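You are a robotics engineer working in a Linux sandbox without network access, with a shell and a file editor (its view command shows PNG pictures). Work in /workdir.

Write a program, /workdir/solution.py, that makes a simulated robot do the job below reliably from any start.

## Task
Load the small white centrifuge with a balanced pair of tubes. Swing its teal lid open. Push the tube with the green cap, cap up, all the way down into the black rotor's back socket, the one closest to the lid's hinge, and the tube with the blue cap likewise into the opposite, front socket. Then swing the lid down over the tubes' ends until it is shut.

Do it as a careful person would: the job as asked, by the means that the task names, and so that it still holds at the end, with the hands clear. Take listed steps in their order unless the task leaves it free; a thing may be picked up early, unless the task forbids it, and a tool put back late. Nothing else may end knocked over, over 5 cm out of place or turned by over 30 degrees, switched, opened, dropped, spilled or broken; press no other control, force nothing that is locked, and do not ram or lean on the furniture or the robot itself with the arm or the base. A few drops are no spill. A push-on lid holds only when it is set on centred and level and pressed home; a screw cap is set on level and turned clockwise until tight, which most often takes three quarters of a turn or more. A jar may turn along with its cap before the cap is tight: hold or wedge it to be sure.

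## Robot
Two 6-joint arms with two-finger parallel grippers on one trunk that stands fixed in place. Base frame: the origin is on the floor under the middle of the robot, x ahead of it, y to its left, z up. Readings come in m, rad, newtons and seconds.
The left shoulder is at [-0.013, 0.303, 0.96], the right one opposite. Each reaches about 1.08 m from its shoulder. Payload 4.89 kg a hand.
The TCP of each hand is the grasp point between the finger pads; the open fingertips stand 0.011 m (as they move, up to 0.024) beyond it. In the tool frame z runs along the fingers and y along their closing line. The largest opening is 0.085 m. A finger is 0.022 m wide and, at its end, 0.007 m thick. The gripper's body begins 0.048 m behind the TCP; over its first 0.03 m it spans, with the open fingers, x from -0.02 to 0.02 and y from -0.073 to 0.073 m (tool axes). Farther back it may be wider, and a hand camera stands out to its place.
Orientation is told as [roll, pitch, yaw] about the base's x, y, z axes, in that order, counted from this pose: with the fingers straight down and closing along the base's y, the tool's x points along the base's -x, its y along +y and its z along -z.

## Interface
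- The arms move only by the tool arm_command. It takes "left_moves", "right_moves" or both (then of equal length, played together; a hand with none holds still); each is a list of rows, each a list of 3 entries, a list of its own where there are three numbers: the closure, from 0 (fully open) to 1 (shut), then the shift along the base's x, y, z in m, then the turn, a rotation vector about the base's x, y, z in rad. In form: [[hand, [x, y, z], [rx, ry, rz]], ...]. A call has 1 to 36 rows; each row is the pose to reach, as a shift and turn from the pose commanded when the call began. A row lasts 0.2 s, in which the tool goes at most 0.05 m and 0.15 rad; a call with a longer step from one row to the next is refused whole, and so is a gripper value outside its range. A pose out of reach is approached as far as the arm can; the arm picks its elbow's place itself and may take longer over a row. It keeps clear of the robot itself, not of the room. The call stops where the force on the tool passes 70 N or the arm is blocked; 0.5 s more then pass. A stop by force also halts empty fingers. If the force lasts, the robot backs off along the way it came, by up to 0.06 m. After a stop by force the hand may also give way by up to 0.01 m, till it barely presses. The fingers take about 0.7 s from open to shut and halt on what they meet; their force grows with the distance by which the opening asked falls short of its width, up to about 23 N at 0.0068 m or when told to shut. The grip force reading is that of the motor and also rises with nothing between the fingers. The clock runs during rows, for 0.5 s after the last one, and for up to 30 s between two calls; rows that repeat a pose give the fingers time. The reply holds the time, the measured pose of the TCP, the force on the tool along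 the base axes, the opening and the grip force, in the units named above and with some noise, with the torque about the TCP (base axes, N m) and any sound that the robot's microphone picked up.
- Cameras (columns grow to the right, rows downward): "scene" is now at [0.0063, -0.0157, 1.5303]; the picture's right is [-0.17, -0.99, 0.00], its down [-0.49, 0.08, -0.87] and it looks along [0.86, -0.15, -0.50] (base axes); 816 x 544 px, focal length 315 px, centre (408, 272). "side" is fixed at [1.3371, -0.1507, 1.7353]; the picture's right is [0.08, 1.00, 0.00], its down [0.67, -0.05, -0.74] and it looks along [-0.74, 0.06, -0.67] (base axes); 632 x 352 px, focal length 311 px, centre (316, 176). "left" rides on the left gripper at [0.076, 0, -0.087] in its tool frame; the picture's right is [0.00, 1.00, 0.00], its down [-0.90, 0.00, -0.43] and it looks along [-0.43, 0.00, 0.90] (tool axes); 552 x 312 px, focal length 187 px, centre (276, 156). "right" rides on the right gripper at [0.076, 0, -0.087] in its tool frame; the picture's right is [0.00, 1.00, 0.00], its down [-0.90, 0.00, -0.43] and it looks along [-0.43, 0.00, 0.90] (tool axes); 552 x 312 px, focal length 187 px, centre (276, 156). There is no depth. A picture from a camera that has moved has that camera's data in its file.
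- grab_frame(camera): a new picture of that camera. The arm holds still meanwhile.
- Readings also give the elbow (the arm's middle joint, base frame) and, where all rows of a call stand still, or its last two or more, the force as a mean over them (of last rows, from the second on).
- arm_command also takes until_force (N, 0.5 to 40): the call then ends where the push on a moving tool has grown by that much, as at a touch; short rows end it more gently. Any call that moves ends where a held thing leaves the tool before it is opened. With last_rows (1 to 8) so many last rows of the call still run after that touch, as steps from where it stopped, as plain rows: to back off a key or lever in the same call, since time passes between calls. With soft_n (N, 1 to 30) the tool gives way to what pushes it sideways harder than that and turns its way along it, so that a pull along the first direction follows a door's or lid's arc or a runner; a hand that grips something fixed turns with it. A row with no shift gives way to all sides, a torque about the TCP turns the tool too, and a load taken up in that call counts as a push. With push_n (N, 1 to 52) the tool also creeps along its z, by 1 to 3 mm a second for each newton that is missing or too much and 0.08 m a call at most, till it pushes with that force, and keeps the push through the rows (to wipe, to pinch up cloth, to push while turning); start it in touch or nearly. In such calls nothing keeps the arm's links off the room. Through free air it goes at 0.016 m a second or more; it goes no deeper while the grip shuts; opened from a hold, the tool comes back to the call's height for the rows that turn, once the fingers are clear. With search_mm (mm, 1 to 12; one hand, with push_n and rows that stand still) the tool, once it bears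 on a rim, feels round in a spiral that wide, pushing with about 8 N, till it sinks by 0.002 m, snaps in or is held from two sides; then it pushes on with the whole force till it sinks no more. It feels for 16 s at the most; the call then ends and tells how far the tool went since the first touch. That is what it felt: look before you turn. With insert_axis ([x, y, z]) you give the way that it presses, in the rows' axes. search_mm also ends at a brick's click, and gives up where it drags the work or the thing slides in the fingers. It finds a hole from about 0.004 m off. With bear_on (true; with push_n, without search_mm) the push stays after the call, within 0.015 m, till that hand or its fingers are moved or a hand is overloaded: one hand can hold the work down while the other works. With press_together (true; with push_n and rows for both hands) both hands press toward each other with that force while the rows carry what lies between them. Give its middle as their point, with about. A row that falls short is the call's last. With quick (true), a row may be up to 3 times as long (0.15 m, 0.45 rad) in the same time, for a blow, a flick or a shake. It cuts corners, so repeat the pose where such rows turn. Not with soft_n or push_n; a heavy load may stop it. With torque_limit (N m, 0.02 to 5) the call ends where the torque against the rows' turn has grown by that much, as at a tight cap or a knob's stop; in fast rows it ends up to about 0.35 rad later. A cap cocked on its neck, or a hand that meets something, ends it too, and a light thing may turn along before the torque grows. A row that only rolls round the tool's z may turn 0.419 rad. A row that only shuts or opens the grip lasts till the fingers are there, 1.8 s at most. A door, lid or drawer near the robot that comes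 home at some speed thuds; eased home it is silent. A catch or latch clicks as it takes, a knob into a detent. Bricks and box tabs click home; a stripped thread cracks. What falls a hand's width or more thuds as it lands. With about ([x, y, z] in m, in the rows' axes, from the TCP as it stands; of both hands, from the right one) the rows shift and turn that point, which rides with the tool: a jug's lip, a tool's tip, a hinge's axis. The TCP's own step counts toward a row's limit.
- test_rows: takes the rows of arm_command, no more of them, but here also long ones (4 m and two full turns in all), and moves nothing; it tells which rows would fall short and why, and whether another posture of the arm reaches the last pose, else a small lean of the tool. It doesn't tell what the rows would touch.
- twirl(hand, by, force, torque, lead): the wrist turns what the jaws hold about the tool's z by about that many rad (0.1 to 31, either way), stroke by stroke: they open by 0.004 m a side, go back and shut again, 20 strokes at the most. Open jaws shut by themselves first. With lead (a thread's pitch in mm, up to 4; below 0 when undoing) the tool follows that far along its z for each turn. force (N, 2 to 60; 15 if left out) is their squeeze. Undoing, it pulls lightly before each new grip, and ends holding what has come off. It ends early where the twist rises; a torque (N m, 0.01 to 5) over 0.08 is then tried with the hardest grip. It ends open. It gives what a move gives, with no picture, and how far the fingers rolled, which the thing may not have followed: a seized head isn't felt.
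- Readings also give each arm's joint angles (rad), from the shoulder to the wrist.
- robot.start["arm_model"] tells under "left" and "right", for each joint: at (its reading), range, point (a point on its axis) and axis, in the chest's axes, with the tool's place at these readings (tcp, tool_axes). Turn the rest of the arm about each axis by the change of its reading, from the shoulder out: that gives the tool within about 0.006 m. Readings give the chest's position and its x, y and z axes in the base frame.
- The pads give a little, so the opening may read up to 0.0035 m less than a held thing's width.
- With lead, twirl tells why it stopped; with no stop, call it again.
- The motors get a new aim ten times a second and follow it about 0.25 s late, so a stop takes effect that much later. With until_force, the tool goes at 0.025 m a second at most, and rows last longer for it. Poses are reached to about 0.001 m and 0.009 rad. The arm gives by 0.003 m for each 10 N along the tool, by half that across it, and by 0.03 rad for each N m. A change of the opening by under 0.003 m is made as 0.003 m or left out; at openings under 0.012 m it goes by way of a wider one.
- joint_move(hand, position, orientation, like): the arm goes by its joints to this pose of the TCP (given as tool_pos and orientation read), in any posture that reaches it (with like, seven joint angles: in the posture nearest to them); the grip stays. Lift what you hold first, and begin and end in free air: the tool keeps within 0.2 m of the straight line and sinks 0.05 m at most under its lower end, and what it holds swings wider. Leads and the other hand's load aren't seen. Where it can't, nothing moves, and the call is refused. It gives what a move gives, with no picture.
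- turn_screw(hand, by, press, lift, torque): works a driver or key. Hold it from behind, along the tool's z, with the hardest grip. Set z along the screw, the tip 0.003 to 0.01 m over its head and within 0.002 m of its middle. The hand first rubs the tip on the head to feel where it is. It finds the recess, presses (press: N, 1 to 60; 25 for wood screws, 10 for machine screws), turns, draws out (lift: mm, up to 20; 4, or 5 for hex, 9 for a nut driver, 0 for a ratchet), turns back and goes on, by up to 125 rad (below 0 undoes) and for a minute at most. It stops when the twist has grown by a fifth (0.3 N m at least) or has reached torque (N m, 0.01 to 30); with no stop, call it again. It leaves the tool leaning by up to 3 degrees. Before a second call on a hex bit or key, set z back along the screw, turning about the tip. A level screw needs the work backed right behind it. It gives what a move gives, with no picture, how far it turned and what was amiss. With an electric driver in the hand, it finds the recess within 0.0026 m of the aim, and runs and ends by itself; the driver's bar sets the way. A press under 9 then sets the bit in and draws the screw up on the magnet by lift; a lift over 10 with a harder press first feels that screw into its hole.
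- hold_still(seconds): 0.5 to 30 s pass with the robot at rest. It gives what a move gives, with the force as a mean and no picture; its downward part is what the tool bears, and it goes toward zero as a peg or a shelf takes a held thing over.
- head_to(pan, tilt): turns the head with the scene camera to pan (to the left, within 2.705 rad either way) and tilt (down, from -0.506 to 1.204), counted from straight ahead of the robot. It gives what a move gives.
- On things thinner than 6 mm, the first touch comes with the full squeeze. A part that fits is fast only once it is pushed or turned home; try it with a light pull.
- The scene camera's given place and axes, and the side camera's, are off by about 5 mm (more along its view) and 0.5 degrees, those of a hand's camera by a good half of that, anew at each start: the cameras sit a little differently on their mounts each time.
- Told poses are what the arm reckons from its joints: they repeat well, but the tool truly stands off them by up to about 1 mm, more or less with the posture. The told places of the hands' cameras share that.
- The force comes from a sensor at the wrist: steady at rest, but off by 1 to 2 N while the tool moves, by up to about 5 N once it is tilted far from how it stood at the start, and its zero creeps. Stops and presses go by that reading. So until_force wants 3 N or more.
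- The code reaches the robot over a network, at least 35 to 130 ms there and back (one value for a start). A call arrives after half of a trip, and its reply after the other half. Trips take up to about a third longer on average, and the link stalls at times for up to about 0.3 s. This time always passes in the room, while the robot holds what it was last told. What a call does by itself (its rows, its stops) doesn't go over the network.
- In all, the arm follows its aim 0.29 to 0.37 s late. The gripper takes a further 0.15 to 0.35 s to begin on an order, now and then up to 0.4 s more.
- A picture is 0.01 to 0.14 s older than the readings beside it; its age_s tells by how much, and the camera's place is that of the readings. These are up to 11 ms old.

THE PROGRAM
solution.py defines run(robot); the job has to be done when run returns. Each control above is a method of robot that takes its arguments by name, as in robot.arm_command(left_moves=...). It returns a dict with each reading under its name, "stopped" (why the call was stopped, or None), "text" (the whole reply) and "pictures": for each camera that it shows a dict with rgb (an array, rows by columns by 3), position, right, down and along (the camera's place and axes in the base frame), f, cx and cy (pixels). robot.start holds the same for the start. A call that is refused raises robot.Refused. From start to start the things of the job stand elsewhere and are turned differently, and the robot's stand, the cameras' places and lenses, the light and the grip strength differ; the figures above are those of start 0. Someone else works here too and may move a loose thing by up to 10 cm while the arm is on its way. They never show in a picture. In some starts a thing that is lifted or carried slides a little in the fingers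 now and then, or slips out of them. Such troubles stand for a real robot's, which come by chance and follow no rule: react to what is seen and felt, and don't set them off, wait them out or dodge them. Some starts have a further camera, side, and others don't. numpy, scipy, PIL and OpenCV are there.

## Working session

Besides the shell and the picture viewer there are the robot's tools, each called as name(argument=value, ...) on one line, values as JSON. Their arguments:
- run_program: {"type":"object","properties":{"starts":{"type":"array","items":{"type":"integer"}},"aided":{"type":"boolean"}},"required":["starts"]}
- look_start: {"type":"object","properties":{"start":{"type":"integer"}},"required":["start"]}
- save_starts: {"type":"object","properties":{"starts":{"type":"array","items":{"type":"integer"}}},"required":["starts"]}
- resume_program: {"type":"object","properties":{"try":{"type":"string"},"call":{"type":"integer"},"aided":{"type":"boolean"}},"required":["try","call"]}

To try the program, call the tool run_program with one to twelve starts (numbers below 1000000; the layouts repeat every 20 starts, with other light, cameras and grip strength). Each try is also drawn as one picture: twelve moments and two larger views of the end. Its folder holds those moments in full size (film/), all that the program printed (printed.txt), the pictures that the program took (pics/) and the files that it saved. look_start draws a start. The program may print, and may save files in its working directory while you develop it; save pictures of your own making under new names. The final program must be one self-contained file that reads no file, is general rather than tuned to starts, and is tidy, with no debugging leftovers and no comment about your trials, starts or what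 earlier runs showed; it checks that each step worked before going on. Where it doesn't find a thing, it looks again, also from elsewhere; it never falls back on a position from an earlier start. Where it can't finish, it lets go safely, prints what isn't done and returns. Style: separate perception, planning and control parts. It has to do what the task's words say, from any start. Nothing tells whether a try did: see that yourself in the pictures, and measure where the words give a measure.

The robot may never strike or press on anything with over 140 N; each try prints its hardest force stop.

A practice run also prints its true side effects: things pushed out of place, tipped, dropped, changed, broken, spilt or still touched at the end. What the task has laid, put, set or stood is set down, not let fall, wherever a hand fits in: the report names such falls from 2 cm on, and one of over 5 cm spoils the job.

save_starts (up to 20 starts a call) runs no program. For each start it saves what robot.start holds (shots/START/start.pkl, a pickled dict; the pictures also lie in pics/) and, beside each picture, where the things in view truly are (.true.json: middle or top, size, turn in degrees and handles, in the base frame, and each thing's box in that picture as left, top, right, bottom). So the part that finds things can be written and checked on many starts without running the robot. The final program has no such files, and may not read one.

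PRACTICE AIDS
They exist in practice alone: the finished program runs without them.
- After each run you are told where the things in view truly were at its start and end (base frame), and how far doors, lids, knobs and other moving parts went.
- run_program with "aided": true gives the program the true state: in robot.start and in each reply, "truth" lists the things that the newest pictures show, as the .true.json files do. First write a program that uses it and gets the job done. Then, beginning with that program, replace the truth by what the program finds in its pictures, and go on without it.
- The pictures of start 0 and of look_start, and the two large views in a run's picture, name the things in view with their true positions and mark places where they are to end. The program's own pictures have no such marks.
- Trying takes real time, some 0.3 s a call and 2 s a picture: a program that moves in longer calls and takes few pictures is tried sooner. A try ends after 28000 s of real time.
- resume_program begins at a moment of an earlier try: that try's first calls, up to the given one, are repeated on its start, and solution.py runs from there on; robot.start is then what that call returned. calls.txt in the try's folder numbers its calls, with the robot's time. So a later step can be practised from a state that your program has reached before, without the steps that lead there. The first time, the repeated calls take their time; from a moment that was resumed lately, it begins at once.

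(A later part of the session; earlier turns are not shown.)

```bash
cd /workdir/dev; ls -la; wc -l p0_head.py p1_perc.py p2_plan.py p3_ctrl.py; cat build.sh; cat p0_head.py
```

```text
total 668
drwxr-xr-x 2 agent agent   4096 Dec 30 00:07 .
drwxr-xr-x 8 agent agent   4096 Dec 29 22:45 ..
-rw-r--r-- 1 agent agent    898 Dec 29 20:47 b1.py
-rw-r--r-- 1 agent agent   2026 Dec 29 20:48 b2.py
-rw-r--r-- 1 agent agent    688 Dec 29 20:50 b3.py
-rw-r--r-- 1 agent agent   1189 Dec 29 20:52 b4.py
-rw-r--r-- 1 agent agent    523 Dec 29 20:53 b5.py
-rw-r--r-- 1 agent agent    748 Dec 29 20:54 b6.py
-rw-r--r-- 1 agent agent   1077 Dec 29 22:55 b7.py
-rw-r--r-- 1 agent agent   1103 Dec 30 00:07 b8.py
-rwxr-xr-x 1 agent agent    256 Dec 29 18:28 build.sh
-rw-r--r-- 1 agent agent   1132 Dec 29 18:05 cam.py
-rw-r--r-- 1 agent agent   1192 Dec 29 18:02 e1.py
-rw-r--r-- 1 agent agent   3540 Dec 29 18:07 e2.py
-rw-r--r-- 1 agent agent   2343 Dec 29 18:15 e3.py
-rw-r--r-- 1 agent agent    158 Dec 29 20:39 ed.py
-rw-r--r-- 1 agent agent   1212 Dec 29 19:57 ev.py
-rw-r--r-- 1 agent agent   1397 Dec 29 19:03 g1.py
-rw-r--r-- 1 agent agent    679 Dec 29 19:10 g2.py
-rw-r--r-- 1 agent agent   1322 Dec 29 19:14 g3.py
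-rw-r--r-- 1 agent agent   1242 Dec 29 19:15 g4.py
-rw-r--r-- 1 agent agent   1753 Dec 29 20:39 g5.py
-rw-r--r-- 1 agent agent   1147 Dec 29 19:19 g6.py
-rw-r--r-- 1 agent agent   1018 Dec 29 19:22 g7.py
-rw-r--r-- 1 agent agent   1515 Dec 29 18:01 kin.py
-rw-r--r-- 1 agent agent   1400 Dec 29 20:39 lib.py
-rw-r--r-- 1 agent agent   2405 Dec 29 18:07 lib0.py
-rw-r--r-- 1 agent agent   1790 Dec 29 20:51 mkres.py
-rw-r--r-- 1 agent agent    578 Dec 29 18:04 mont.py
-rw-r--r-- 1 agent agent  18712 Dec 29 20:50 old2_p2.py
-rw-r--r-- 1 agent agent  17132 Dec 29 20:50 old2_p3.py
-rw-r--r-- 1 agent agent   3072 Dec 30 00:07 old3_p0_head.py
-rw-r--r-- 1 agent agent  21789 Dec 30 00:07 old3_p1_perc.py
-rw-r--r-- 1 agent agent  21811 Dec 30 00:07 old3_p2_plan.py
-rw-r--r-- 1 agent agent  17713 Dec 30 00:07 old3_p3_ctrl.py
-rw-r--r-- 1 agent agent  15583 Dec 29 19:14 old_p1.py
-rw-r--r-- 1 agent agent   6925 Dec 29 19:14 old_p2.py
-rw-r--r-- 1 agent agent  13381 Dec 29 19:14 old_p3.py
-rw-r--r-- 1 agent agent   3277 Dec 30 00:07 p0_head.py
-rw-r--r-- 1 agent agent  21756 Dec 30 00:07 p1_perc.py
-rw-r--r-- 1 agent agent  25046 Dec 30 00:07 p2_plan.py
-rw-r--r-- 1 agent agent  18924 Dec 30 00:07 p3_ctrl.py
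-rw-r--r-- 1 agent agent   2043 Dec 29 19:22 p9_dev.py
-rw-r--r-- 1 agent agent    900 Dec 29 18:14 pk.py
-rw-r--r-- 1 agent agent    536 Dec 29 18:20 relsum.py
-rwxr-xr-x 1 agent agent    129 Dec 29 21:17 res.sh
-rw-r--r-- 1 agent agent   1755 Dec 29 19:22 rs.py
-rw-r--r-- 1 agent agent    922 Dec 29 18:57 rv.py
-rw-r--r-- 1 agent agent   1333 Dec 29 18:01 t1.py
-rw-r--r-- 1 agent agent    850 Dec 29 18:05 t2.py
-rw-r--r-- 1 agent agent    628 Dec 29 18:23 t3.py
-rw-r--r-- 1 agent agent   1605 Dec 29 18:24 t4.py
-rw-r--r-- 1 agent agent    575 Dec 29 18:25 t5.py
-rw-r--r-- 1 agent agent   1463 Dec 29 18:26 t6.py
-rw-r--r-- 1 agent agent   1817 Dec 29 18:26 t7.py
-rw-r--r-- 1 agent agent    716 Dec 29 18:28 t8.py
-rw-r--r-- 1 agent agent    357 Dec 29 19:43 t9.py
-rw-r--r-- 1 agent agent    301 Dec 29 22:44 tr.py
-rw-r--r-- 1 agent agent   1387 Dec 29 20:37 w1.py
-rw-r--r-- 1 agent agent   1710 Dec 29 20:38 w2.py
-rw-r--r-- 1 agent agent   1035 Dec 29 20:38 w3.py
-rw-r--r-- 1 agent agent   1312 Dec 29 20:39 w4.py
-rw-r--r-- 1 agent agent    936 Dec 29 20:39 w5.py
-rw-r--r-- 1 agent agent   2755 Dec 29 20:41 w6.py
-rw-r--r-- 1 agent agent   1837 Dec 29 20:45 w7.py
-rw-r--r-- 1 agent agent   1178 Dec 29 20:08 x_drop.py
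-rw-r--r-- 1 agent agent   1239 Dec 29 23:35 x_drop2.py
-rw-r--r-- 1 agent agent    634 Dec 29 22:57 x_fault.py
-rw-r--r-- 1 agent agent 224783 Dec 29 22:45 x_res.py
  112 p0_head.py
  471 p1_perc.py
  510 p2_plan.py
  436 p3_ctrl.py
 1529 total
#!/bin/bash
cd /workdir/dev
if [ "$1" = dev ]; then cat p0_head.py p1_perc.py p2_plan.py p3_ctrl.py p9_dev.py $2 > ../solution.py; else cat p0_head.py p1_perc.py p2_plan.py p3_ctrl.py > ../solution.py; fi
python3 -m py_compile ../solution.py && echo built
"""Load the centrifuge: open the lid, seat the green and the blue tube in the rotor, shut the lid.

Perception  fits models of the lid, the rotor and the tubes to pictures.
Planning    turns what was seen into tool poses that the arm can reach.
Control     moves the arm, checks each step and repairs what went wrong.

Lengths are in m, angles in rad and forces in N, all in the robot's base frame.
"""
from contextlib import suppress
from dataclasses import dataclass
from functools import lru_cache
from itertools import product

import cv2
import numpy as np
from scipy.linalg import block_diag
from scipy.optimize import differential_evolution
from scipy.spatial.transform import Rotation

# Sizes of the things. The centrifuge's frame has its origin in the middle of the hinge,
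# x toward the back and z up.
LID_FRONT, LID_BACK = -0.312, -0.005
LID_HALF_WIDTH, LID_HALF_THICKNESS, LID_ROUNDING = 0.160, 0.011, 0.008
HANDLE_REACH, HANDLE_HALF_LENGTH, HANDLE_RADIUS = 0.343, 0.045, 0.0045
HOUSING_TOP, DISC_TOP, BENCH_TOP = -0.012, -0.107, -0.217
BOWL_RADIUS = 0.120
ROTOR_CENTRE = np.array([-0.165, 0.0, -0.067])
SOCKET_ORBIT, SOCKET_DEPTH = 0.062, 0.040
RIM_HALF_SIDE, RIM_HALF_WIDTH = 0.0155, 0.0022
TUBE_LENGTH, TUBE_RADIUS = 0.085, 0.010
CAP_HEIGHT, CAP_RADIUS = 0.014, 0.011
CAP_TO_FOOT = TUBE_LENGTH - CAP_HEIGHT / 2
RACK_HALF_SIZES = np.array([[0.087, 0.030, 0.0025], [0.082, 0.017, 0.020]])
RACK_SLOTS = (-0.06, -0.02, 0.02, 0.06)
JAW_SPAN, FINGER_REACH, FINGER_HALF_WIDTH = 0.085, 0.023, 0.011

X, Y, Z = np.eye(3)
deg = np.radians


class Unfinished(Exception):
    """The job cannot be carried on."""


def turn(axis, angle=1.0):
    return Rotation.from_rotvec(np.asarray(axis, float) * angle).as_matrix()


def turn_between(start, end):
    return Rotation.from_matrix(end @ start.T).as_rotvec()


def unit(vector):
    return vector / np.linalg.norm(vector, axis=-1, keepdims=True)


def wrap(angle, period=2 * np.pi):
    return (angle + period / 2) % period - period / 2


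def heading(yaw):
    return np.array([np.cos(yaw), np.sin(yaw), 0.0])


def place(points, pose):
    """Points of a model in the base frame; a pose is [x, y, z, yaw, pitch]."""
    return np.asarray(points) @ (turn(Z, pose[3]) @ turn(Y, pose[4])).T + pose[:3]


def full_turn(count):
    return np.linspace(0, 2 * np.pi, count, False)


def level_ring(count):
    return np.array([heading(angle) for angle in full_turn(count)])


@dataclass
class Tube:
    """A tube, by the middle of its cap and its direction from foot to cap."""
    cap: np.ndarray
    axis: np.ndarray

    @property
    def lean(self):
        return np.arccos(np.clip(self.axis[2], -1, 1))

    @property
    def upright(self):
        return self.lean < deg(1)

    @property
    def lies(self):
        return abs(self.lean - np.pi / 2) < deg(15)

    @property
    def pose(self):
        return np.r_[self.cap, np.arctan2(self.axis[1], self.axis[0]), self.lean]

    @property
    def frame(self):
        return turn(Z, self.pose[3]) @ turn(Y, self.lean)

    @property
    def middle(self):
        return self.at(CAP_TO_FOOT - TUBE_LENGTH / 2)

    def at(self, station):
        """The point of the axis that lies so far from the cap toward the foot."""
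        return self.cap - station * self.axis
```

```bash
cd /workdir/dev; cat -n p2_plan.py
```

```text
     1	# ======================================================================================
     2	# Planning
     3	# ======================================================================================
     4	
     5	FINGERS_DOWN = np.diag([-1.0, 1.0, -1.0])
     6	LEAST_ELBOW_BEND = 0.35
     7	WRIST_OFFSET, WRIST_REACH, FOREARM_ROOM = 0.24, 0.895, 0.08
     8	BAR_DEPTH = 0.005
     9	WIDEST_SWING = deg(88)
    10	STEEPEST_TILT = deg(56)
    11	FRONT_STRIP = 0.2
    12	IMPOSSIBLE = 100.0
    13	RIM_SEARCH = 0.004 * np.array(sorted(product(range(-2, 3), range(-2, 3), [0]), key=np.linalg.norm))
    14	
    15	
    16	@dataclass
    17	class Pose:
    18	    position: np.ndarray
    19	    rotation: np.ndarray
    20	
    21	    def shifted(self, shift):
    22	        return Pose(self.position + shift, self.rotation)
    23	
    24	    def backed(self, distance):
    25	        return self.shifted(-distance * self.rotation[:, 2])
    26	
    27	    def raised_to(self, height):
    28	        return self.shifted(max(height - self.position[2], 0) * Z)
    29	
    30	    def is_near(self, other, distance, angle):
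    31	        return (np.linalg.norm(self.position - other.position) < distance
    32	                and np.trace(self.rotation @ other.rotation.T) > 1 + 2 * np.cos(angle))
    33	
    34	    def carries(self, points):
    35	        return points @ self.rotation.T + self.position
    36	
    37	
    38	def tool(tilt=0.0, yaw=0.0, roll=0.0):
    39	    """Fingers tilted from straight down toward a heading, and rolled about their own axis."""
    40	    return turn(Z, yaw) @ turn(Y, -tilt) @ FINGERS_DOWN @ turn(Z, roll)
    41	
    42	
    43	def swing_and_roll(rotation):
    44	    """An orientation as the shortest swing of the fingers from straight down, and a roll about them."""
    45	    way = rotation[:, 2]
    46	    swing = unit(np.cross(-Z, way) + 1e-12) * np.arccos(np.clip(-way[2], -1, 1))
    47	    rolled = FINGERS_DOWN @ turn(-swing) @ rotation
    48	    return np.r_[swing, np.arctan2(rolled[1, 0], rolled[0, 0])]
    49	
    50	
    51	def way_between(start, goal, stride):
    52	    """Poses along a straight way. The wrist never rolls through its back, where its range ends."""
    53	    first, last = swing_and_roll(start.rotation), swing_and_roll(goal.rotation)
    54	    shift = goal.position - start.position
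    55	    count = int(max(np.linalg.norm(shift) / stride, np.linalg.norm(last - first) / 0.115)) + 1
    56	    return [Pose(start.position + shift * k / count, turn(angles[:3]) @ FINGERS_DOWN @ turn(Z, angles[3]))
    57	            for k, angles in enumerate(np.linspace(first, last, count + 1)) if k]
    58	
    59	
    60	@lru_cache
    61	def hand_shape(gap):
    62	    """Points on the outside of the gripper and its camera, in the tool's frame."""
    63	    pad, tip = gap / 2, FINGER_REACH
    64	    outline = np.array([(-0.26, 0.055, 0.055), (-0.17, 0.042, 0.042), (-0.095, 0.038, 0.04),
    65	                        (-0.08, 0.02, 0.066), (-0.07, 0.02, 0.066), (tip - 0.047, 0.014, pad + 0.032),
    66	                        (tip - 0.02, 0.011, pad + 0.0145), (tip - 0.017, 0.011, pad + 0.008),
    67	                        (tip, 0.011, pad + 0.007)])
    68	    points = list(product((0.05, 0.08, 0.105), (-0.024, 0, 0.024), (-0.125, -0.076)))
    69	    for z in np.r_[outline[:, 0], np.arange(-0.23, -0.1, 0.03), np.arange(-0.06, tip, 0.011)]:
    70	        thick, wide = (np.interp(z, outline[:, 0], outline[:, i]) for i in (1, 2))
    71	        inner = pad if z > -0.048 else wide / 3
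    72	        points += product((-thick, 0, thick), (-wide, -inner, inner, wide), [z])
    73	    return np.array(points)
    74	
    75	
    76	@dataclass
    77	class Block:
    78	    middle: np.ndarray
    79	    half_size: np.ndarray
    80	    rotation: np.ndarray
    81	
    82	    def distance(self, points):
    83	        beyond = np.abs((points - self.middle) @ self.rotation) - self.half_size
    84	        return np.linalg.norm(np.maximum(beyond, 0), axis=-1) + np.minimum(beyond.max(axis=-1), 0)
    85	
    86	
    87	def tube_block(tube):
    88	    half_size = np.array([CAP_RADIUS, CAP_RADIUS, TUBE_LENGTH / 2])
    89	    return Block(tube.middle, half_size, tube.frame)
    90	
    91	
    92	@dataclass
    93	class Grip:
    94	    """A way to take a tube. The slant is the fingers' tilt when the tube is held upright."""
    95	    tube: Tube
    96	    pose: Pose
    97	    gap: float
    98	    slant: float
    99	
   100	    @property
   101	    def can_stand(self):
   102	        return abs(self.slant) < STEEPEST_TILT
   103	
   104	    @property
   105	    def approach(self):
   106	        return self.pose.backed(0.015).shifted(0.035 * Z)
   107	
   108	    def moved(self, cap, lean, yaw):
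   109	        """The same grip with the tube elsewhere, leaning in the plane between the pads."""
   110	        rotation = tool(self.slant - lean, yaw)
   111	        change = rotation @ self.pose.rotation.T
   112	        pose = Pose(cap + change @ (self.pose.position - self.tube.cap), rotation)
   113	        return Grip(Tube(cap, change @ self.tube.axis), pose, self.gap, self.slant)
   114	
   115	
   116	def socket_grips(tube, tilt):
   117	    """Grips round an upright tube's cap with the tilt that its socket needs, each with its cost."""
   118	    if tube.upright:
   119	        for about, (gap, cost) in product(full_turn(36), ((0.042, 0), (0.032, 0.3))):
   120	            yield Grip(tube, Pose(tube.cap, tool(tilt, about)), gap, tilt), cost
   121	
   122	
   123	def slanted_grips(tube):
   124	    """Grips by the fingertips at any slant to a tube, each with its cost."""
   125	    for about, slant, sign in product(full_turn(36), deg([15, 30, 45, 55, 70, 90, 110, 135]), (1, -1)):
   126	        rotation = tube.frame @ tool(sign * slant, about)
   127	        if -rotation[2, 2] < np.cos(STEEPEST_TILT):
   128	            continue
   129	        inset = (0.009 - FINGER_HALF_WIDTH * abs(np.cos(slant))) / np.sin(slant)
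   130	        depth = FINGER_REACH - max(inset, 0) if slant > deg(40) else 0.008
   131	        stations = (0.008,) if slant < STEEPEST_TILT else (0.0, 0.018, 0.035, 0.052, 0.068)
   132	        for station, (gap, cost) in product(stations, ((0.042, 2), (0.03, 2.3))):
   133	            grip = Grip(tube, Pose(tube.at(station), rotation).backed(depth), gap, sign * slant)
   134	            yield grip, cost + (not grip.can_stand) * (1.5 + 4 * abs(station - 0.035))
   135	
   136	
   137	def nudges(tube):
   138	    """Ways to shove a lying tube by an end, or to roll it by its back: pose, stroke and the tube's shift."""
   139	    for sign, aside, side in product((1, -1), (0, 0.004, -0.004), (1, -1)):
   140	        along, across = (heading(tube.pose[3] + angle) for angle in (0, np.pi / 2))
   141	        middle, yaw = tube.middle + aside * across, tube.pose[3] + np.pi / 2
   142	        yield (Pose(middle + 0.006 * Z, tool(0, yaw, np.pi * (side < 0))).backed(FINGER_REACH),
   143	               0.028 * sign * across, 0.014 * sign * across)
   144	        behind = middle - sign * (TUBE_LENGTH / 2 + 0.013) * along - 0.002 * Z
   145	        for lean, distance in product(deg([0, 12, -12]), (0.02, 0.04, 0.07, 0.1, 0.13)):
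   146	            yield (Pose(behind, tool(lean, yaw, np.pi * (side < 0))).backed(FINGER_REACH),
   147	                   (distance + 0.006) * sign * along, distance * sign * along)
   148	
   149	
   150	class Chain:
   151	    """One arm's kinematics, to tell which poses it reaches with some bend left in the elbow."""
   152	
   153	    def __init__(self, start, hand):
   154	        model = start["arm_model"][hand]
   155	        chest, origin = np.array(start["chest axes"]), np.array(start["chest position"])
   156	        self.joints = np.linalg.norm(model["axis"], axis=1) > 0.5
   157	        self.rest = np.array(model["at"])[self.joints]
   158	        self.axes = unit(np.array(model["axis"])[self.joints] @ chest)
   159	        self.points = np.array(model["point"])[self.joints] @ chest + origin
   160	        self.tool = Pose(np.array(model["tcp"]) @ chest + origin, (np.array(model["tool_axes"]) @ chest).T)
   161	        self.low, self.high = (np.array(model["range"])[self.joints] + [0.05, -0.05]).T
   162	        self.low[2] = LEAST_ELBOW_BEND
   163	
   164	    def forward(self, angles):
   165	        rotation, shift, points, axes = np.eye(3), np.zeros(3), [], []
   166	        for point, axis, angle in zip(self.points, self.axes, angles - self.rest):
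   167	            points.append(rotation @ point + shift)
   168	            axes.append(rotation @ axis)
   169	            rotation = rotation @ turn(axis, angle)
   170	            shift = points[-1] - rotation @ point
   171	        pose = Pose(rotation @ self.tool.position + shift, rotation @ self.tool.rotation)
   172	        return pose, np.array(points), np.array(axes)
   173	
   174	    def solve(self, goal):
   175	        """Joint angles for a pose, in the posture that the arm starts in; None if out of reach."""
   176	        angles = self.rest.copy()
   177	        for _ in range(60):
   178	            pose, points, axes = self.forward(angles)
   179	            miss = np.r_[goal.position - pose.position, 0.3 * turn_between(pose.rotation, goal.rotation)]
   180	            if np.linalg.norm(miss) < 2e-4:
   181	                return angles
   182	            slopes = np.hstack([np.cross(axes, pose.position - points), 0.3 * axes]).T
   183	            step = slopes.T @ np.linalg.solve(slopes @ slopes.T + 1e-4 * np.eye(6), miss)
   184	            angles = np.clip(angles + step * min(1, 0.3 / np.abs(step).max()), self.low, self.high)
   185	        return None
   186	
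   187	    def reaches(self, *poses):
   188	        return all(self.solve(pose) is not None for pose in poses)
   189	
   190	    def forearm(self, pose):
   191	        """Points from the elbow to the wrist, for a pose that is in reach."""
   192	        joints = self.forward(self.solve(pose))[1][2:5]
   193	        return np.linspace(joints[:-1], joints[1:], 12).reshape(-1, 3)
   194	
   195	    def parking(self):
   196	        """A pose in front of the shoulder, out of the other arm's way and the head's view."""
   197	        return Pose(self.points[0] + [0.27, 0, 0.44], FINGERS_DOWN)
   198	
   199	    def overlook(self):
   200	        """A pose high in front of the trunk, from which the hand's camera sees the whole bench."""
   201	        return Pose(self.points[0] * [1, 0.3, 1] + [0.38, 0, 0.4], tool(deg(8)))
   202	
   203	    def overreach(self, pose):
   204	        """A quick estimate of how far a pose is out of reach."""
   205	        return max(np.linalg.norm(pose.backed(WRIST_OFFSET).position - self.points[0]) - WRIST_REACH, 0)
   206	
   207	    def eased(self, pose):
   208	        """A pose with the fingers tilted ahead as far as it takes to bring it within reach."""
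   209	        trials = (Pose(pose.position, turn(Y, -tilt) @ pose.rotation) for tilt in deg(np.arange(0, 45, 4)))
   210	        return next(filter(self.reaches, trials), pose)
   211	
   212	
   213	class Scene:
   214	    """What is known of the centrifuge and of the things round it."""
   215	
   216	    def __init__(self, hinge):
   217	        self.hinge = hinge
   218	        self.lid = 0.0
   219	        self.rotor = np.r_[self.point(ROTOR_CENTRE), self.yaw, 0]
   220	        self.rack = None
   221	        self.vacated = []
   222	        self.in_bowl = {}
   223	
   224	    @property
   225	    def yaw(self):
   226	        return self.hinge[3]
   227	
   228	    def point(self, local):
   229	        return place(local, self.hinge)
   230	
   231	    def local(self, points):
   232	        return (points - self.hinge[:3]) @ turn(Z, self.yaw)
   233	
   234	    def level(self, local_height):
   235	        return self.hinge[2] + local_height
   236	
   237	    def bar(self, angle):
   238	        return self.point(turn(Y, angle) @ (-HANDLE_REACH * X))
   239	
   240	    def off_centre(self, points):
   241	        return np.linalg.norm((points - self.rotor[:3])[..., :2], axis=-1)
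   242	
   243	    def floor(self, points):
   244	        """The height of what lies under some points: the rotor's disc, the housing or the bench."""
   245	        housed = np.all(np.abs(self.local(points) - ROTOR_CENTRE)[..., :2] < 0.15, axis=-1)
   246	        in_bowl = self.off_centre(points) < BOWL_RADIUS + 0.003
   247	        return self.level(np.where(in_bowl, DISC_TOP, np.where(housed, HOUSING_TOP, BENCH_TOP)))
   248	
   249	    def seat(self, colour, spin=None):
   250	        """Where a tube's cap is when the tube is all the way down in its socket."""
   251	        out = heading(self.rotor[3] if spin is None else spin) * (1 if colour == "green" else -1)
   252	        return self.rotor[:3] + SOCKET_ORBIT * out + (CAP_TO_FOOT - SOCKET_DEPTH) * Z
   253	
   254	    def in_socket(self, colour, slack):
   255	        """Whether a tube was seen upright in its socket, at most so far from all the way down."""
   256	        tube = self.in_bowl.get(colour)
   257	        if tube is None or not tube.upright:
   258	            return False
   259	        miss = tube.cap - self.seat(colour)
   260	        return np.linalg.norm(miss[:2]) < 0.009 and abs(miss[2]) < slack
   261	
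   262	    def fixed_clearance(self, points):
   263	        """How far points are from the housing, the console, its dial and key, the lid, hub and sockets."""
   264	        local = self.local(points)
   265	
   266	        def block(middle, half_size, rotation=np.eye(3)):
   267	            return Block(np.array(middle), np.array(half_size), rotation).distance(local)
   268	
   269	        swing, slope, spin = turn(Y, self.lid), turn(Y, -0.67), turn(Z, self.rotor[3] - self.yaw)
   270	        centre = self.local(self.rotor[:3])
   271	        housing = block([-0.165, 0, HOUSING_TOP - 0.11], [0.155, 0.16, 0.11])
   272	        console = block([-0.365, 0, -0.16], [0.046, 0.16, 0.06])
   273	        parts = [np.maximum(housing, BOWL_RADIUS - self.off_centre(points)),
   274	                 np.maximum(console, (local - [-0.36, 0, -0.138]) @ slope[:, 2]),
   275	                 block([-0.368, -0.07, -0.132], [0.016, 0.016, 0.012], slope),
   276	                 block([-0.381, 0.06, -0.156], [0.012, 0.022, 0.008], slope),
   277	                 block(swing @ [-0.175, 0, 0], [0.175, LID_HALF_WIDTH, LID_HALF_THICKNESS], swing),
   278	                 block(centre - 0.01 * Z, [0.011, 0.011, 0.028])]
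   279	        parts += [block(centre + SOCKET_ORBIT * spin @ out - 0.025 * Z, [0.018, 0.018, 0.025], spin)
   280	                  for out in level_ring(4)]
   281	        return np.min(parts, axis=0)
   282	
   283	    def clearance(self, points, target):
   284	        """How far points are from everything known but the floor and the tube that is being handled."""
   285	        tubes, blocks = list(self.in_bowl.values()), []
   286	        if self.rack is not None:
   287	            blocks += [Block(self.rack[:3] + half * Z, half, turn(Z, self.rack[3])) for half in RACK_HALF_SIZES]
   288	            caps = place([[slot, 0, CAP_TO_FOOT + 0.005] for slot in RACK_SLOTS], self.rack)
   289	            tubes += [Tube(cap, Z) for cap in caps
   290	                      if all(np.linalg.norm(cap - gone) > 0.018 for gone in self.vacated)]
   291	        blocks += [tube_block(tube) for tube in tubes if np.linalg.norm(tube.cap - target.cap) > 0.018]
   292	        return np.min([self.fixed_clearance(points)] + [block.distance(points) for block in blocks], axis=0)
   293	
   294	    def could_be_cap(self, point, doubt=0.0):
   295	        """Whether a point is free and within the work space, unlike green keys and mirror images."""
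   296	        local = self.local(point)
   297	        return (-0.85 < local[0] < 0 and abs(local[1]) < 0.45 and point[2] > self.floor(point) - 0.005
   298	                and self.fixed_clearance(point) > 0.002 - doubt)
   299	
   300	    def bench_grid(self):
   301	        """Points on the bench in front of the centrifuge."""
   302	        xs, ys = np.meshgrid(np.arange(-0.8, -0.41, 0.005), np.arange(-FRONT_STRIP, FRONT_STRIP, 0.005))
   303	        return self.point(np.dstack([xs, ys, np.full_like(xs, BENCH_TOP)]))
   304	
   305	
   306	class Planner:
   307	    """Tool poses for one arm in the scene."""
   308	
   309	    def __init__(self, chain, scene):
   310	        self.chain, self.scene = chain, scene
   311	        self.failed_grips = []
   312	
   313	    @property
   314	    def side(self):
   315	        """1 if the arm comes from the centrifuge's right, -1 if from its left."""
   316	        return 1 if self.scene.local(self.chain.points[0])[1] < 0 else -1
   317	
   318	    @property
   319	    def travel_height(self):
   320	        """A height of the hand at which a hanging tube clears the housing."""
   321	        return self.scene.level(HOUSING_TOP) + CAP_TO_FOOT + 0.03
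   322	
   323	    def tilted(self, tilt, roll=0.0):
   324	        return tool(tilt, self.scene.yaw, self.side * roll)
   325	
   326	    def gate(self, rotation):
   327	        """A pose in front of the housing, from which the ways to the lid, rotor and bench are free."""
   328	        return Pose(self.scene.point([LID_FRONT - 0.1, 0, 0.17]), rotation)
   329	
   330	    def route(self, start, goal):
   331	        """Straight up, across at the travel height, and straight down."""
   332	        top = self.travel_height
   333	        poses = [start.raised_to(min(start.position[2] + 0.05, top - 0.06)), start.raised_to(top - 0.06),
   334	                 Pose(start.position, goal.rotation).raised_to(top), goal.raised_to(top)]
   335	        return [*map(self.chain.eased, poses), goal]
   336	
   337	    # ---- the lid
   338	
   339	    def handle_grip(self, angle):
   340	        """The jaws round the handle's bar. The hand stays nearly level, so the bar turns in them."""
   341	        dip = np.interp(angle, [0, deg(75)], deg([30, 3]))
   342	        level = tool(np.pi / 2, self.side * deg(15), self.side * np.pi / 2)
   343	        return Pose(self.scene.bar(angle), turn(Z, self.scene.yaw) @ turn(Y, dip) @ level).backed(BAR_DEPTH)
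   344	
   345	    def handle_gap(self):
   346	        """With the lid up, the lower finger has only the slot between bar and lid to open into."""
   347	        return np.interp(self.scene.lid, deg([0, 40]), [0.034, 0.024])
   348	
   349	    def angle_at(self, pose):
   350	        """The lid's angle when a hand at this pose holds the bar."""
   351	        local = self.scene.local(pose.backed(-BAR_DEPTH).position)
   352	        return np.arctan2(local[2], -local[0])
   353	
   354	    def widest_swing(self):
   355	        angles = np.arange(WIDEST_SWING, 0, -deg(1))
   356	        return next((angle for angle in angles if self.chain.reaches(self.handle_grip(angle))), 0.0)
   357	
   358	    def handle_lookouts(self):
   359	        """Views of the shut lid from three sides, which also bring out the error of the camera's mount."""
   360	        return [Pose(self.scene.bar(0), self.tilted(deg(tilt), deg(roll))).backed(distance)
   361	                for tilt, roll, distance in ((35, -80, 0.11), (12, 0, 0.15), (35, 80, 0.11))]
   362	
   363	    def lid_lookouts(self):
   364	        near = self.handle_grip(self.scene.lid).backed(0.09)
   365	        return [near.backed(0.04).shifted(0.08 * Z), near]
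   366	
   367	    # ---- views of the rotor and the bench
   368	
   369	    def least_tilt(self, position, first, rolls=(0,)):
   370	        """The tilt of the fingers, from a first choice on, with which the arm gets to a position."""
   371	        for tilt in np.arange(first, deg(46), deg(2.5)):
   372	            poses = [Pose(position, self.tilted(tilt, roll)) for roll in rolls]
   373	            if self.chain.reaches(*poses, *(pose.raised_to(self.travel_height) for pose in poses)):
   374	                return tilt
   375	        raise Unfinished("a place that the job needs is out of reach")
   376	
   377	    def lookouts(self, position, rolls):
   378	        """Poses over a position. The hand stands off it, so that its fingertips hide less."""
   379	        tilt = self.least_tilt(position + 0.015 * X, deg(5), deg(rolls))
   380	        rotations = [self.tilted(tilt, roll) for roll in deg(rolls)]
   381	        return [Pose(position - 0.02 * rotation[:, 0], rotation) for rotation in rotations]
   382	
   383	    def rotor_lookouts(self, attempt):
   384	        rise, roll = ((0.11, 100), (0.14, 70), (0.17, 115))[attempt % 3]
   385	        return self.lookouts(self.scene.point(ROTOR_CENTRE + [-0.025, 0, rise]), (-roll, 0, roll))
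   386	
   387	    def bench_lookouts(self, attempt):
   388	        rise, roll = ((0.16, 0), (0.1, 60), (0.12, -60))[attempt % 3]
   389	        spots = ((-0.63, 0.07), (-0.63, -0.07), (-0.5, -0.1), (-0.5, 0.1))
   390	        return [Pose(self.scene.point([x, y, rise]), self.tilted(0, deg(roll))) for x, y in spots]
   391	
   392	    def close_lookouts(self, cap):
   393	        """Views of a cap from three sides, as low as the things round it allow."""
   394	        local = np.clip(self.scene.local(cap), [-1, -0.14, BENCH_TOP + 0.07], [0, 0.14, 0])
   395	        for rise in np.arange(0.08, 0.3, 0.02):
   396	            poses = self.lookouts(self.scene.point(local + rise * Z), (80, 0, -80))
   397	            points = np.vstack([pose.carries(hand_shape(JAW_SPAN)) for pose in poses])
   398	            if self.scene.fixed_clearance(points).min() > 0.025:
   399	                break
   400	        return poses
   401	
   402	    # ---- grips on a tube
   403	
   404	    def socket_tilt(self, colour):
   405	        return self.least_tilt(self.scene.seat(colour), deg(15))
   406	
   407	    def room_for(self, grip, target):
   408	        """The least clearance of the open hand at a grip and on its way down there."""
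   409	        hand = grip.pose.carries(hand_shape(grip.gap))
   410	        way = grip.approach.position - grip.pose.position
   411	        points = np.vstack([hand + shift for shift in (0, way / 2, way, way + 0.07 * Z)])
   412	        room = self.scene.clearance(points, target).min()
   413	        height = hand[:, 2].min() - self.scene.floor(grip.tube.cap)
   414	        return room if height > -0.002 else min(room, height + 0.002)
   415	
   416	    def awkwardness(self, grip):
   417	        """Grows with the hand's tilt and roll, its straying from the free bench, and like failures."""
   418	        angles = swing_and_roll(grip.pose.rotation)
   419	        jaws_slope = abs(np.arcsin(grip.pose.rotation[2, 1]))
   420	        if np.linalg.norm(angles[:3]) > STEEPEST_TILT or abs(angles[3]) > deg(155) or jaws_slope > deg(35):
   421	            return IMPOSSIBLE
   422	        local = self.scene.local(grip.pose.carries(hand_shape(grip.gap)))
   423	        astray = np.mean((np.abs(local[:, 1]) > FRONT_STRIP) & (local[:, 2] < 0))
   424	        failures = sum(grip.pose.is_near(failed.pose, 0.025, deg(28)) for failed in self.failed_grips)
   425	        return 0.3 * np.linalg.norm(angles[:3]) + 0.1 * abs(angles[3]) + 3 * astray + 3 * failures
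   426	
   427	    def can_make(self, grip):
   428	        """Whether the arm gets to a grip, with its forearm clear of the things and of the bench."""
   429	        if not self.chain.reaches(grip.pose, grip.approach):
   430	            return False
   431	        forearm = self.chain.forearm(grip.pose)
   432	        height = forearm[:, 2].min() - self.scene.level(BENCH_TOP)
   433	        return min(self.scene.clearance(forearm, grip.tube).min(), height) > FOREARM_ROOM
   434	
   435	    def choose(self, options, target):
   436	        """Of some grips, each with a cost of its own, the best that is clear and in reach; or None."""
   437	        costs = [cost + self.awkwardness(grip) for grip, cost in options]
   438	        best, best_cost = None, IMPOSSIBLE
   439	        for index in np.argsort(costs):
   440	            if costs[index] >= best_cost:
   441	                break
   442	            grip = options[index][0]
   443	            room = self.room_for(grip, target)
   444	            cost = costs[index] + 100 * max(0.012 - room, 0)
   445	            if room > 0.002 and cost < best_cost and self.can_make(grip):
   446	                best, best_cost = grip, cost
   447	        return best
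   448	
   449	    def grip_for(self, tube, socket_tilt):
   450	        """A grip fit for the socket if there is one, else one to stand the tube up with, else any."""
   451	        if len(self.failed_grips) >= 3 and tube.lies:
   452	            return None
   453	        options = [*socket_grips(tube, socket_tilt), *slanted_grips(tube)]
   454	        return self.choose(options, tube) or self.tight_grip(tube)
   455	
   456	    def tight_grip(self, tube):
   457	        """For a tube that is hemmed in: the grip by the fingertips that has most room; or None."""
   458	        def grip(about, slant, station, bite, aside, sign):
   459	            """The bite is how far the fingertips reach past the tube's axis."""
   460	            rotation = tube.frame @ tool(slant, about, np.pi * (sign < 0))
   461	            depth = FINGER_REACH - (bite - 0.007 * abs(np.cos(slant))) / np.sin(slant)
   462	            pose = Pose(tube.at(station) + aside * rotation[:, 1], rotation).backed(depth)
   463	            return Grip(tube, pose, 0.028, sign * slant)
   464	
   465	        def cost(values, sign):
   466	            trial = grip(*values, sign)
   467	            trouble = 0.001 * self.awkwardness(trial) + self.chain.overreach(trial.approach)
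   468	            return trouble - min(self.room_for(trial, tube), 0.004) - 0.4 * values[3]
   469	
   470	        bounds = [deg([-60, 60]), deg([45, 135]), (0.003, 0.068), (-0.003, 0.005), (-0.002, 0.002)]
   471	        results = [(differential_evolution(cost, bounds, (sign,), maxiter=30, popsize=12, polish=False), sign)
   472	                   for sign in (1, -1)]
   473	        grips = [grip(*result.x, sign) for result, sign in sorted(results, key=lambda pair: pair[0].fun)
   474	                 if result.fun < 0.006]
   475	        return next(filter(self.can_make, grips), None)
   476	
   477	    def put_down(self, grip, spot):
   478	        """The grip moved to a spot on the bench: standing the tube if it can, else laying it down."""
   479	        if grip.can_stand:
   480	            places = [grip.moved(spot + CAP_TO_FOOT * Z, 0, yaw) for yaw in full_turn(24)]
   481	        else:
   482	            lean = np.sign(grip.slant) * np.pi / 2
   483	            yaws = self.scene.yaw + deg([90, -90, 60, -60, 120, -120])
   484	            places = [grip.moved(spot + CAP_RADIUS * Z + 0.035 * np.sign(lean) * heading(yaw), lean, yaw)
   485	                      for yaw in yaws]
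   486	        return self.choose([(moved, 0) for moved in places], grip.tube)
   487	
   488	    # ---- nudges, for a lying tube that no grip suits
   489	
   490	    def openness(self, tube, shift):
   491	        """How much room an upright open hand would have round a tube after a shift."""
   492	        pose = Pose(tube.middle + shift, tool(0, tube.pose[3])).backed(0.016)
   493	        room = self.scene.clearance(pose.carries(hand_shape(0.03))[hand_shape(0.03)[:, 0] < 0.04], tube).min()
   494	        astray = max(abs(self.scene.local(pose.position)[1]) + 0.05 - FRONT_STRIP, 0)
   495	        return min(room, 0.02) - 0.2 * astray - 0.03 * np.linalg.norm(shift)
   496	
   497	    def nudge_for(self, tube):
   498	        """The pose of the shut hand and its stroke that bring a tube most into the open; or None."""
   499	        shares = np.linspace(0, 1, 7)[:, None, None]
   500	        spine = tube.at(np.linspace(0.003, CAP_TO_FOOT - TUBE_RADIUS, 6)[:, None])
   501	        for pose, stroke, shift in sorted(nudges(tube), key=lambda nudge: -self.openness(tube, nudge[2])):
   502	            hand = pose.carries(hand_shape(0))
   503	            way = np.vstack([*(hand + shares * stroke), *(hand + shares * 0.1 * Z)])
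   504	            if (self.scene.clearance(spine + shares * shift, tube).min() > TUBE_RADIUS - 0.004
   505	                    and self.scene.clearance(way, tube).min() > 0.001
   506	                    and self.chain.reaches(pose, pose.shifted(stroke))):
   507	                return pose, stroke
   508	        return None
   509	
   510	
```

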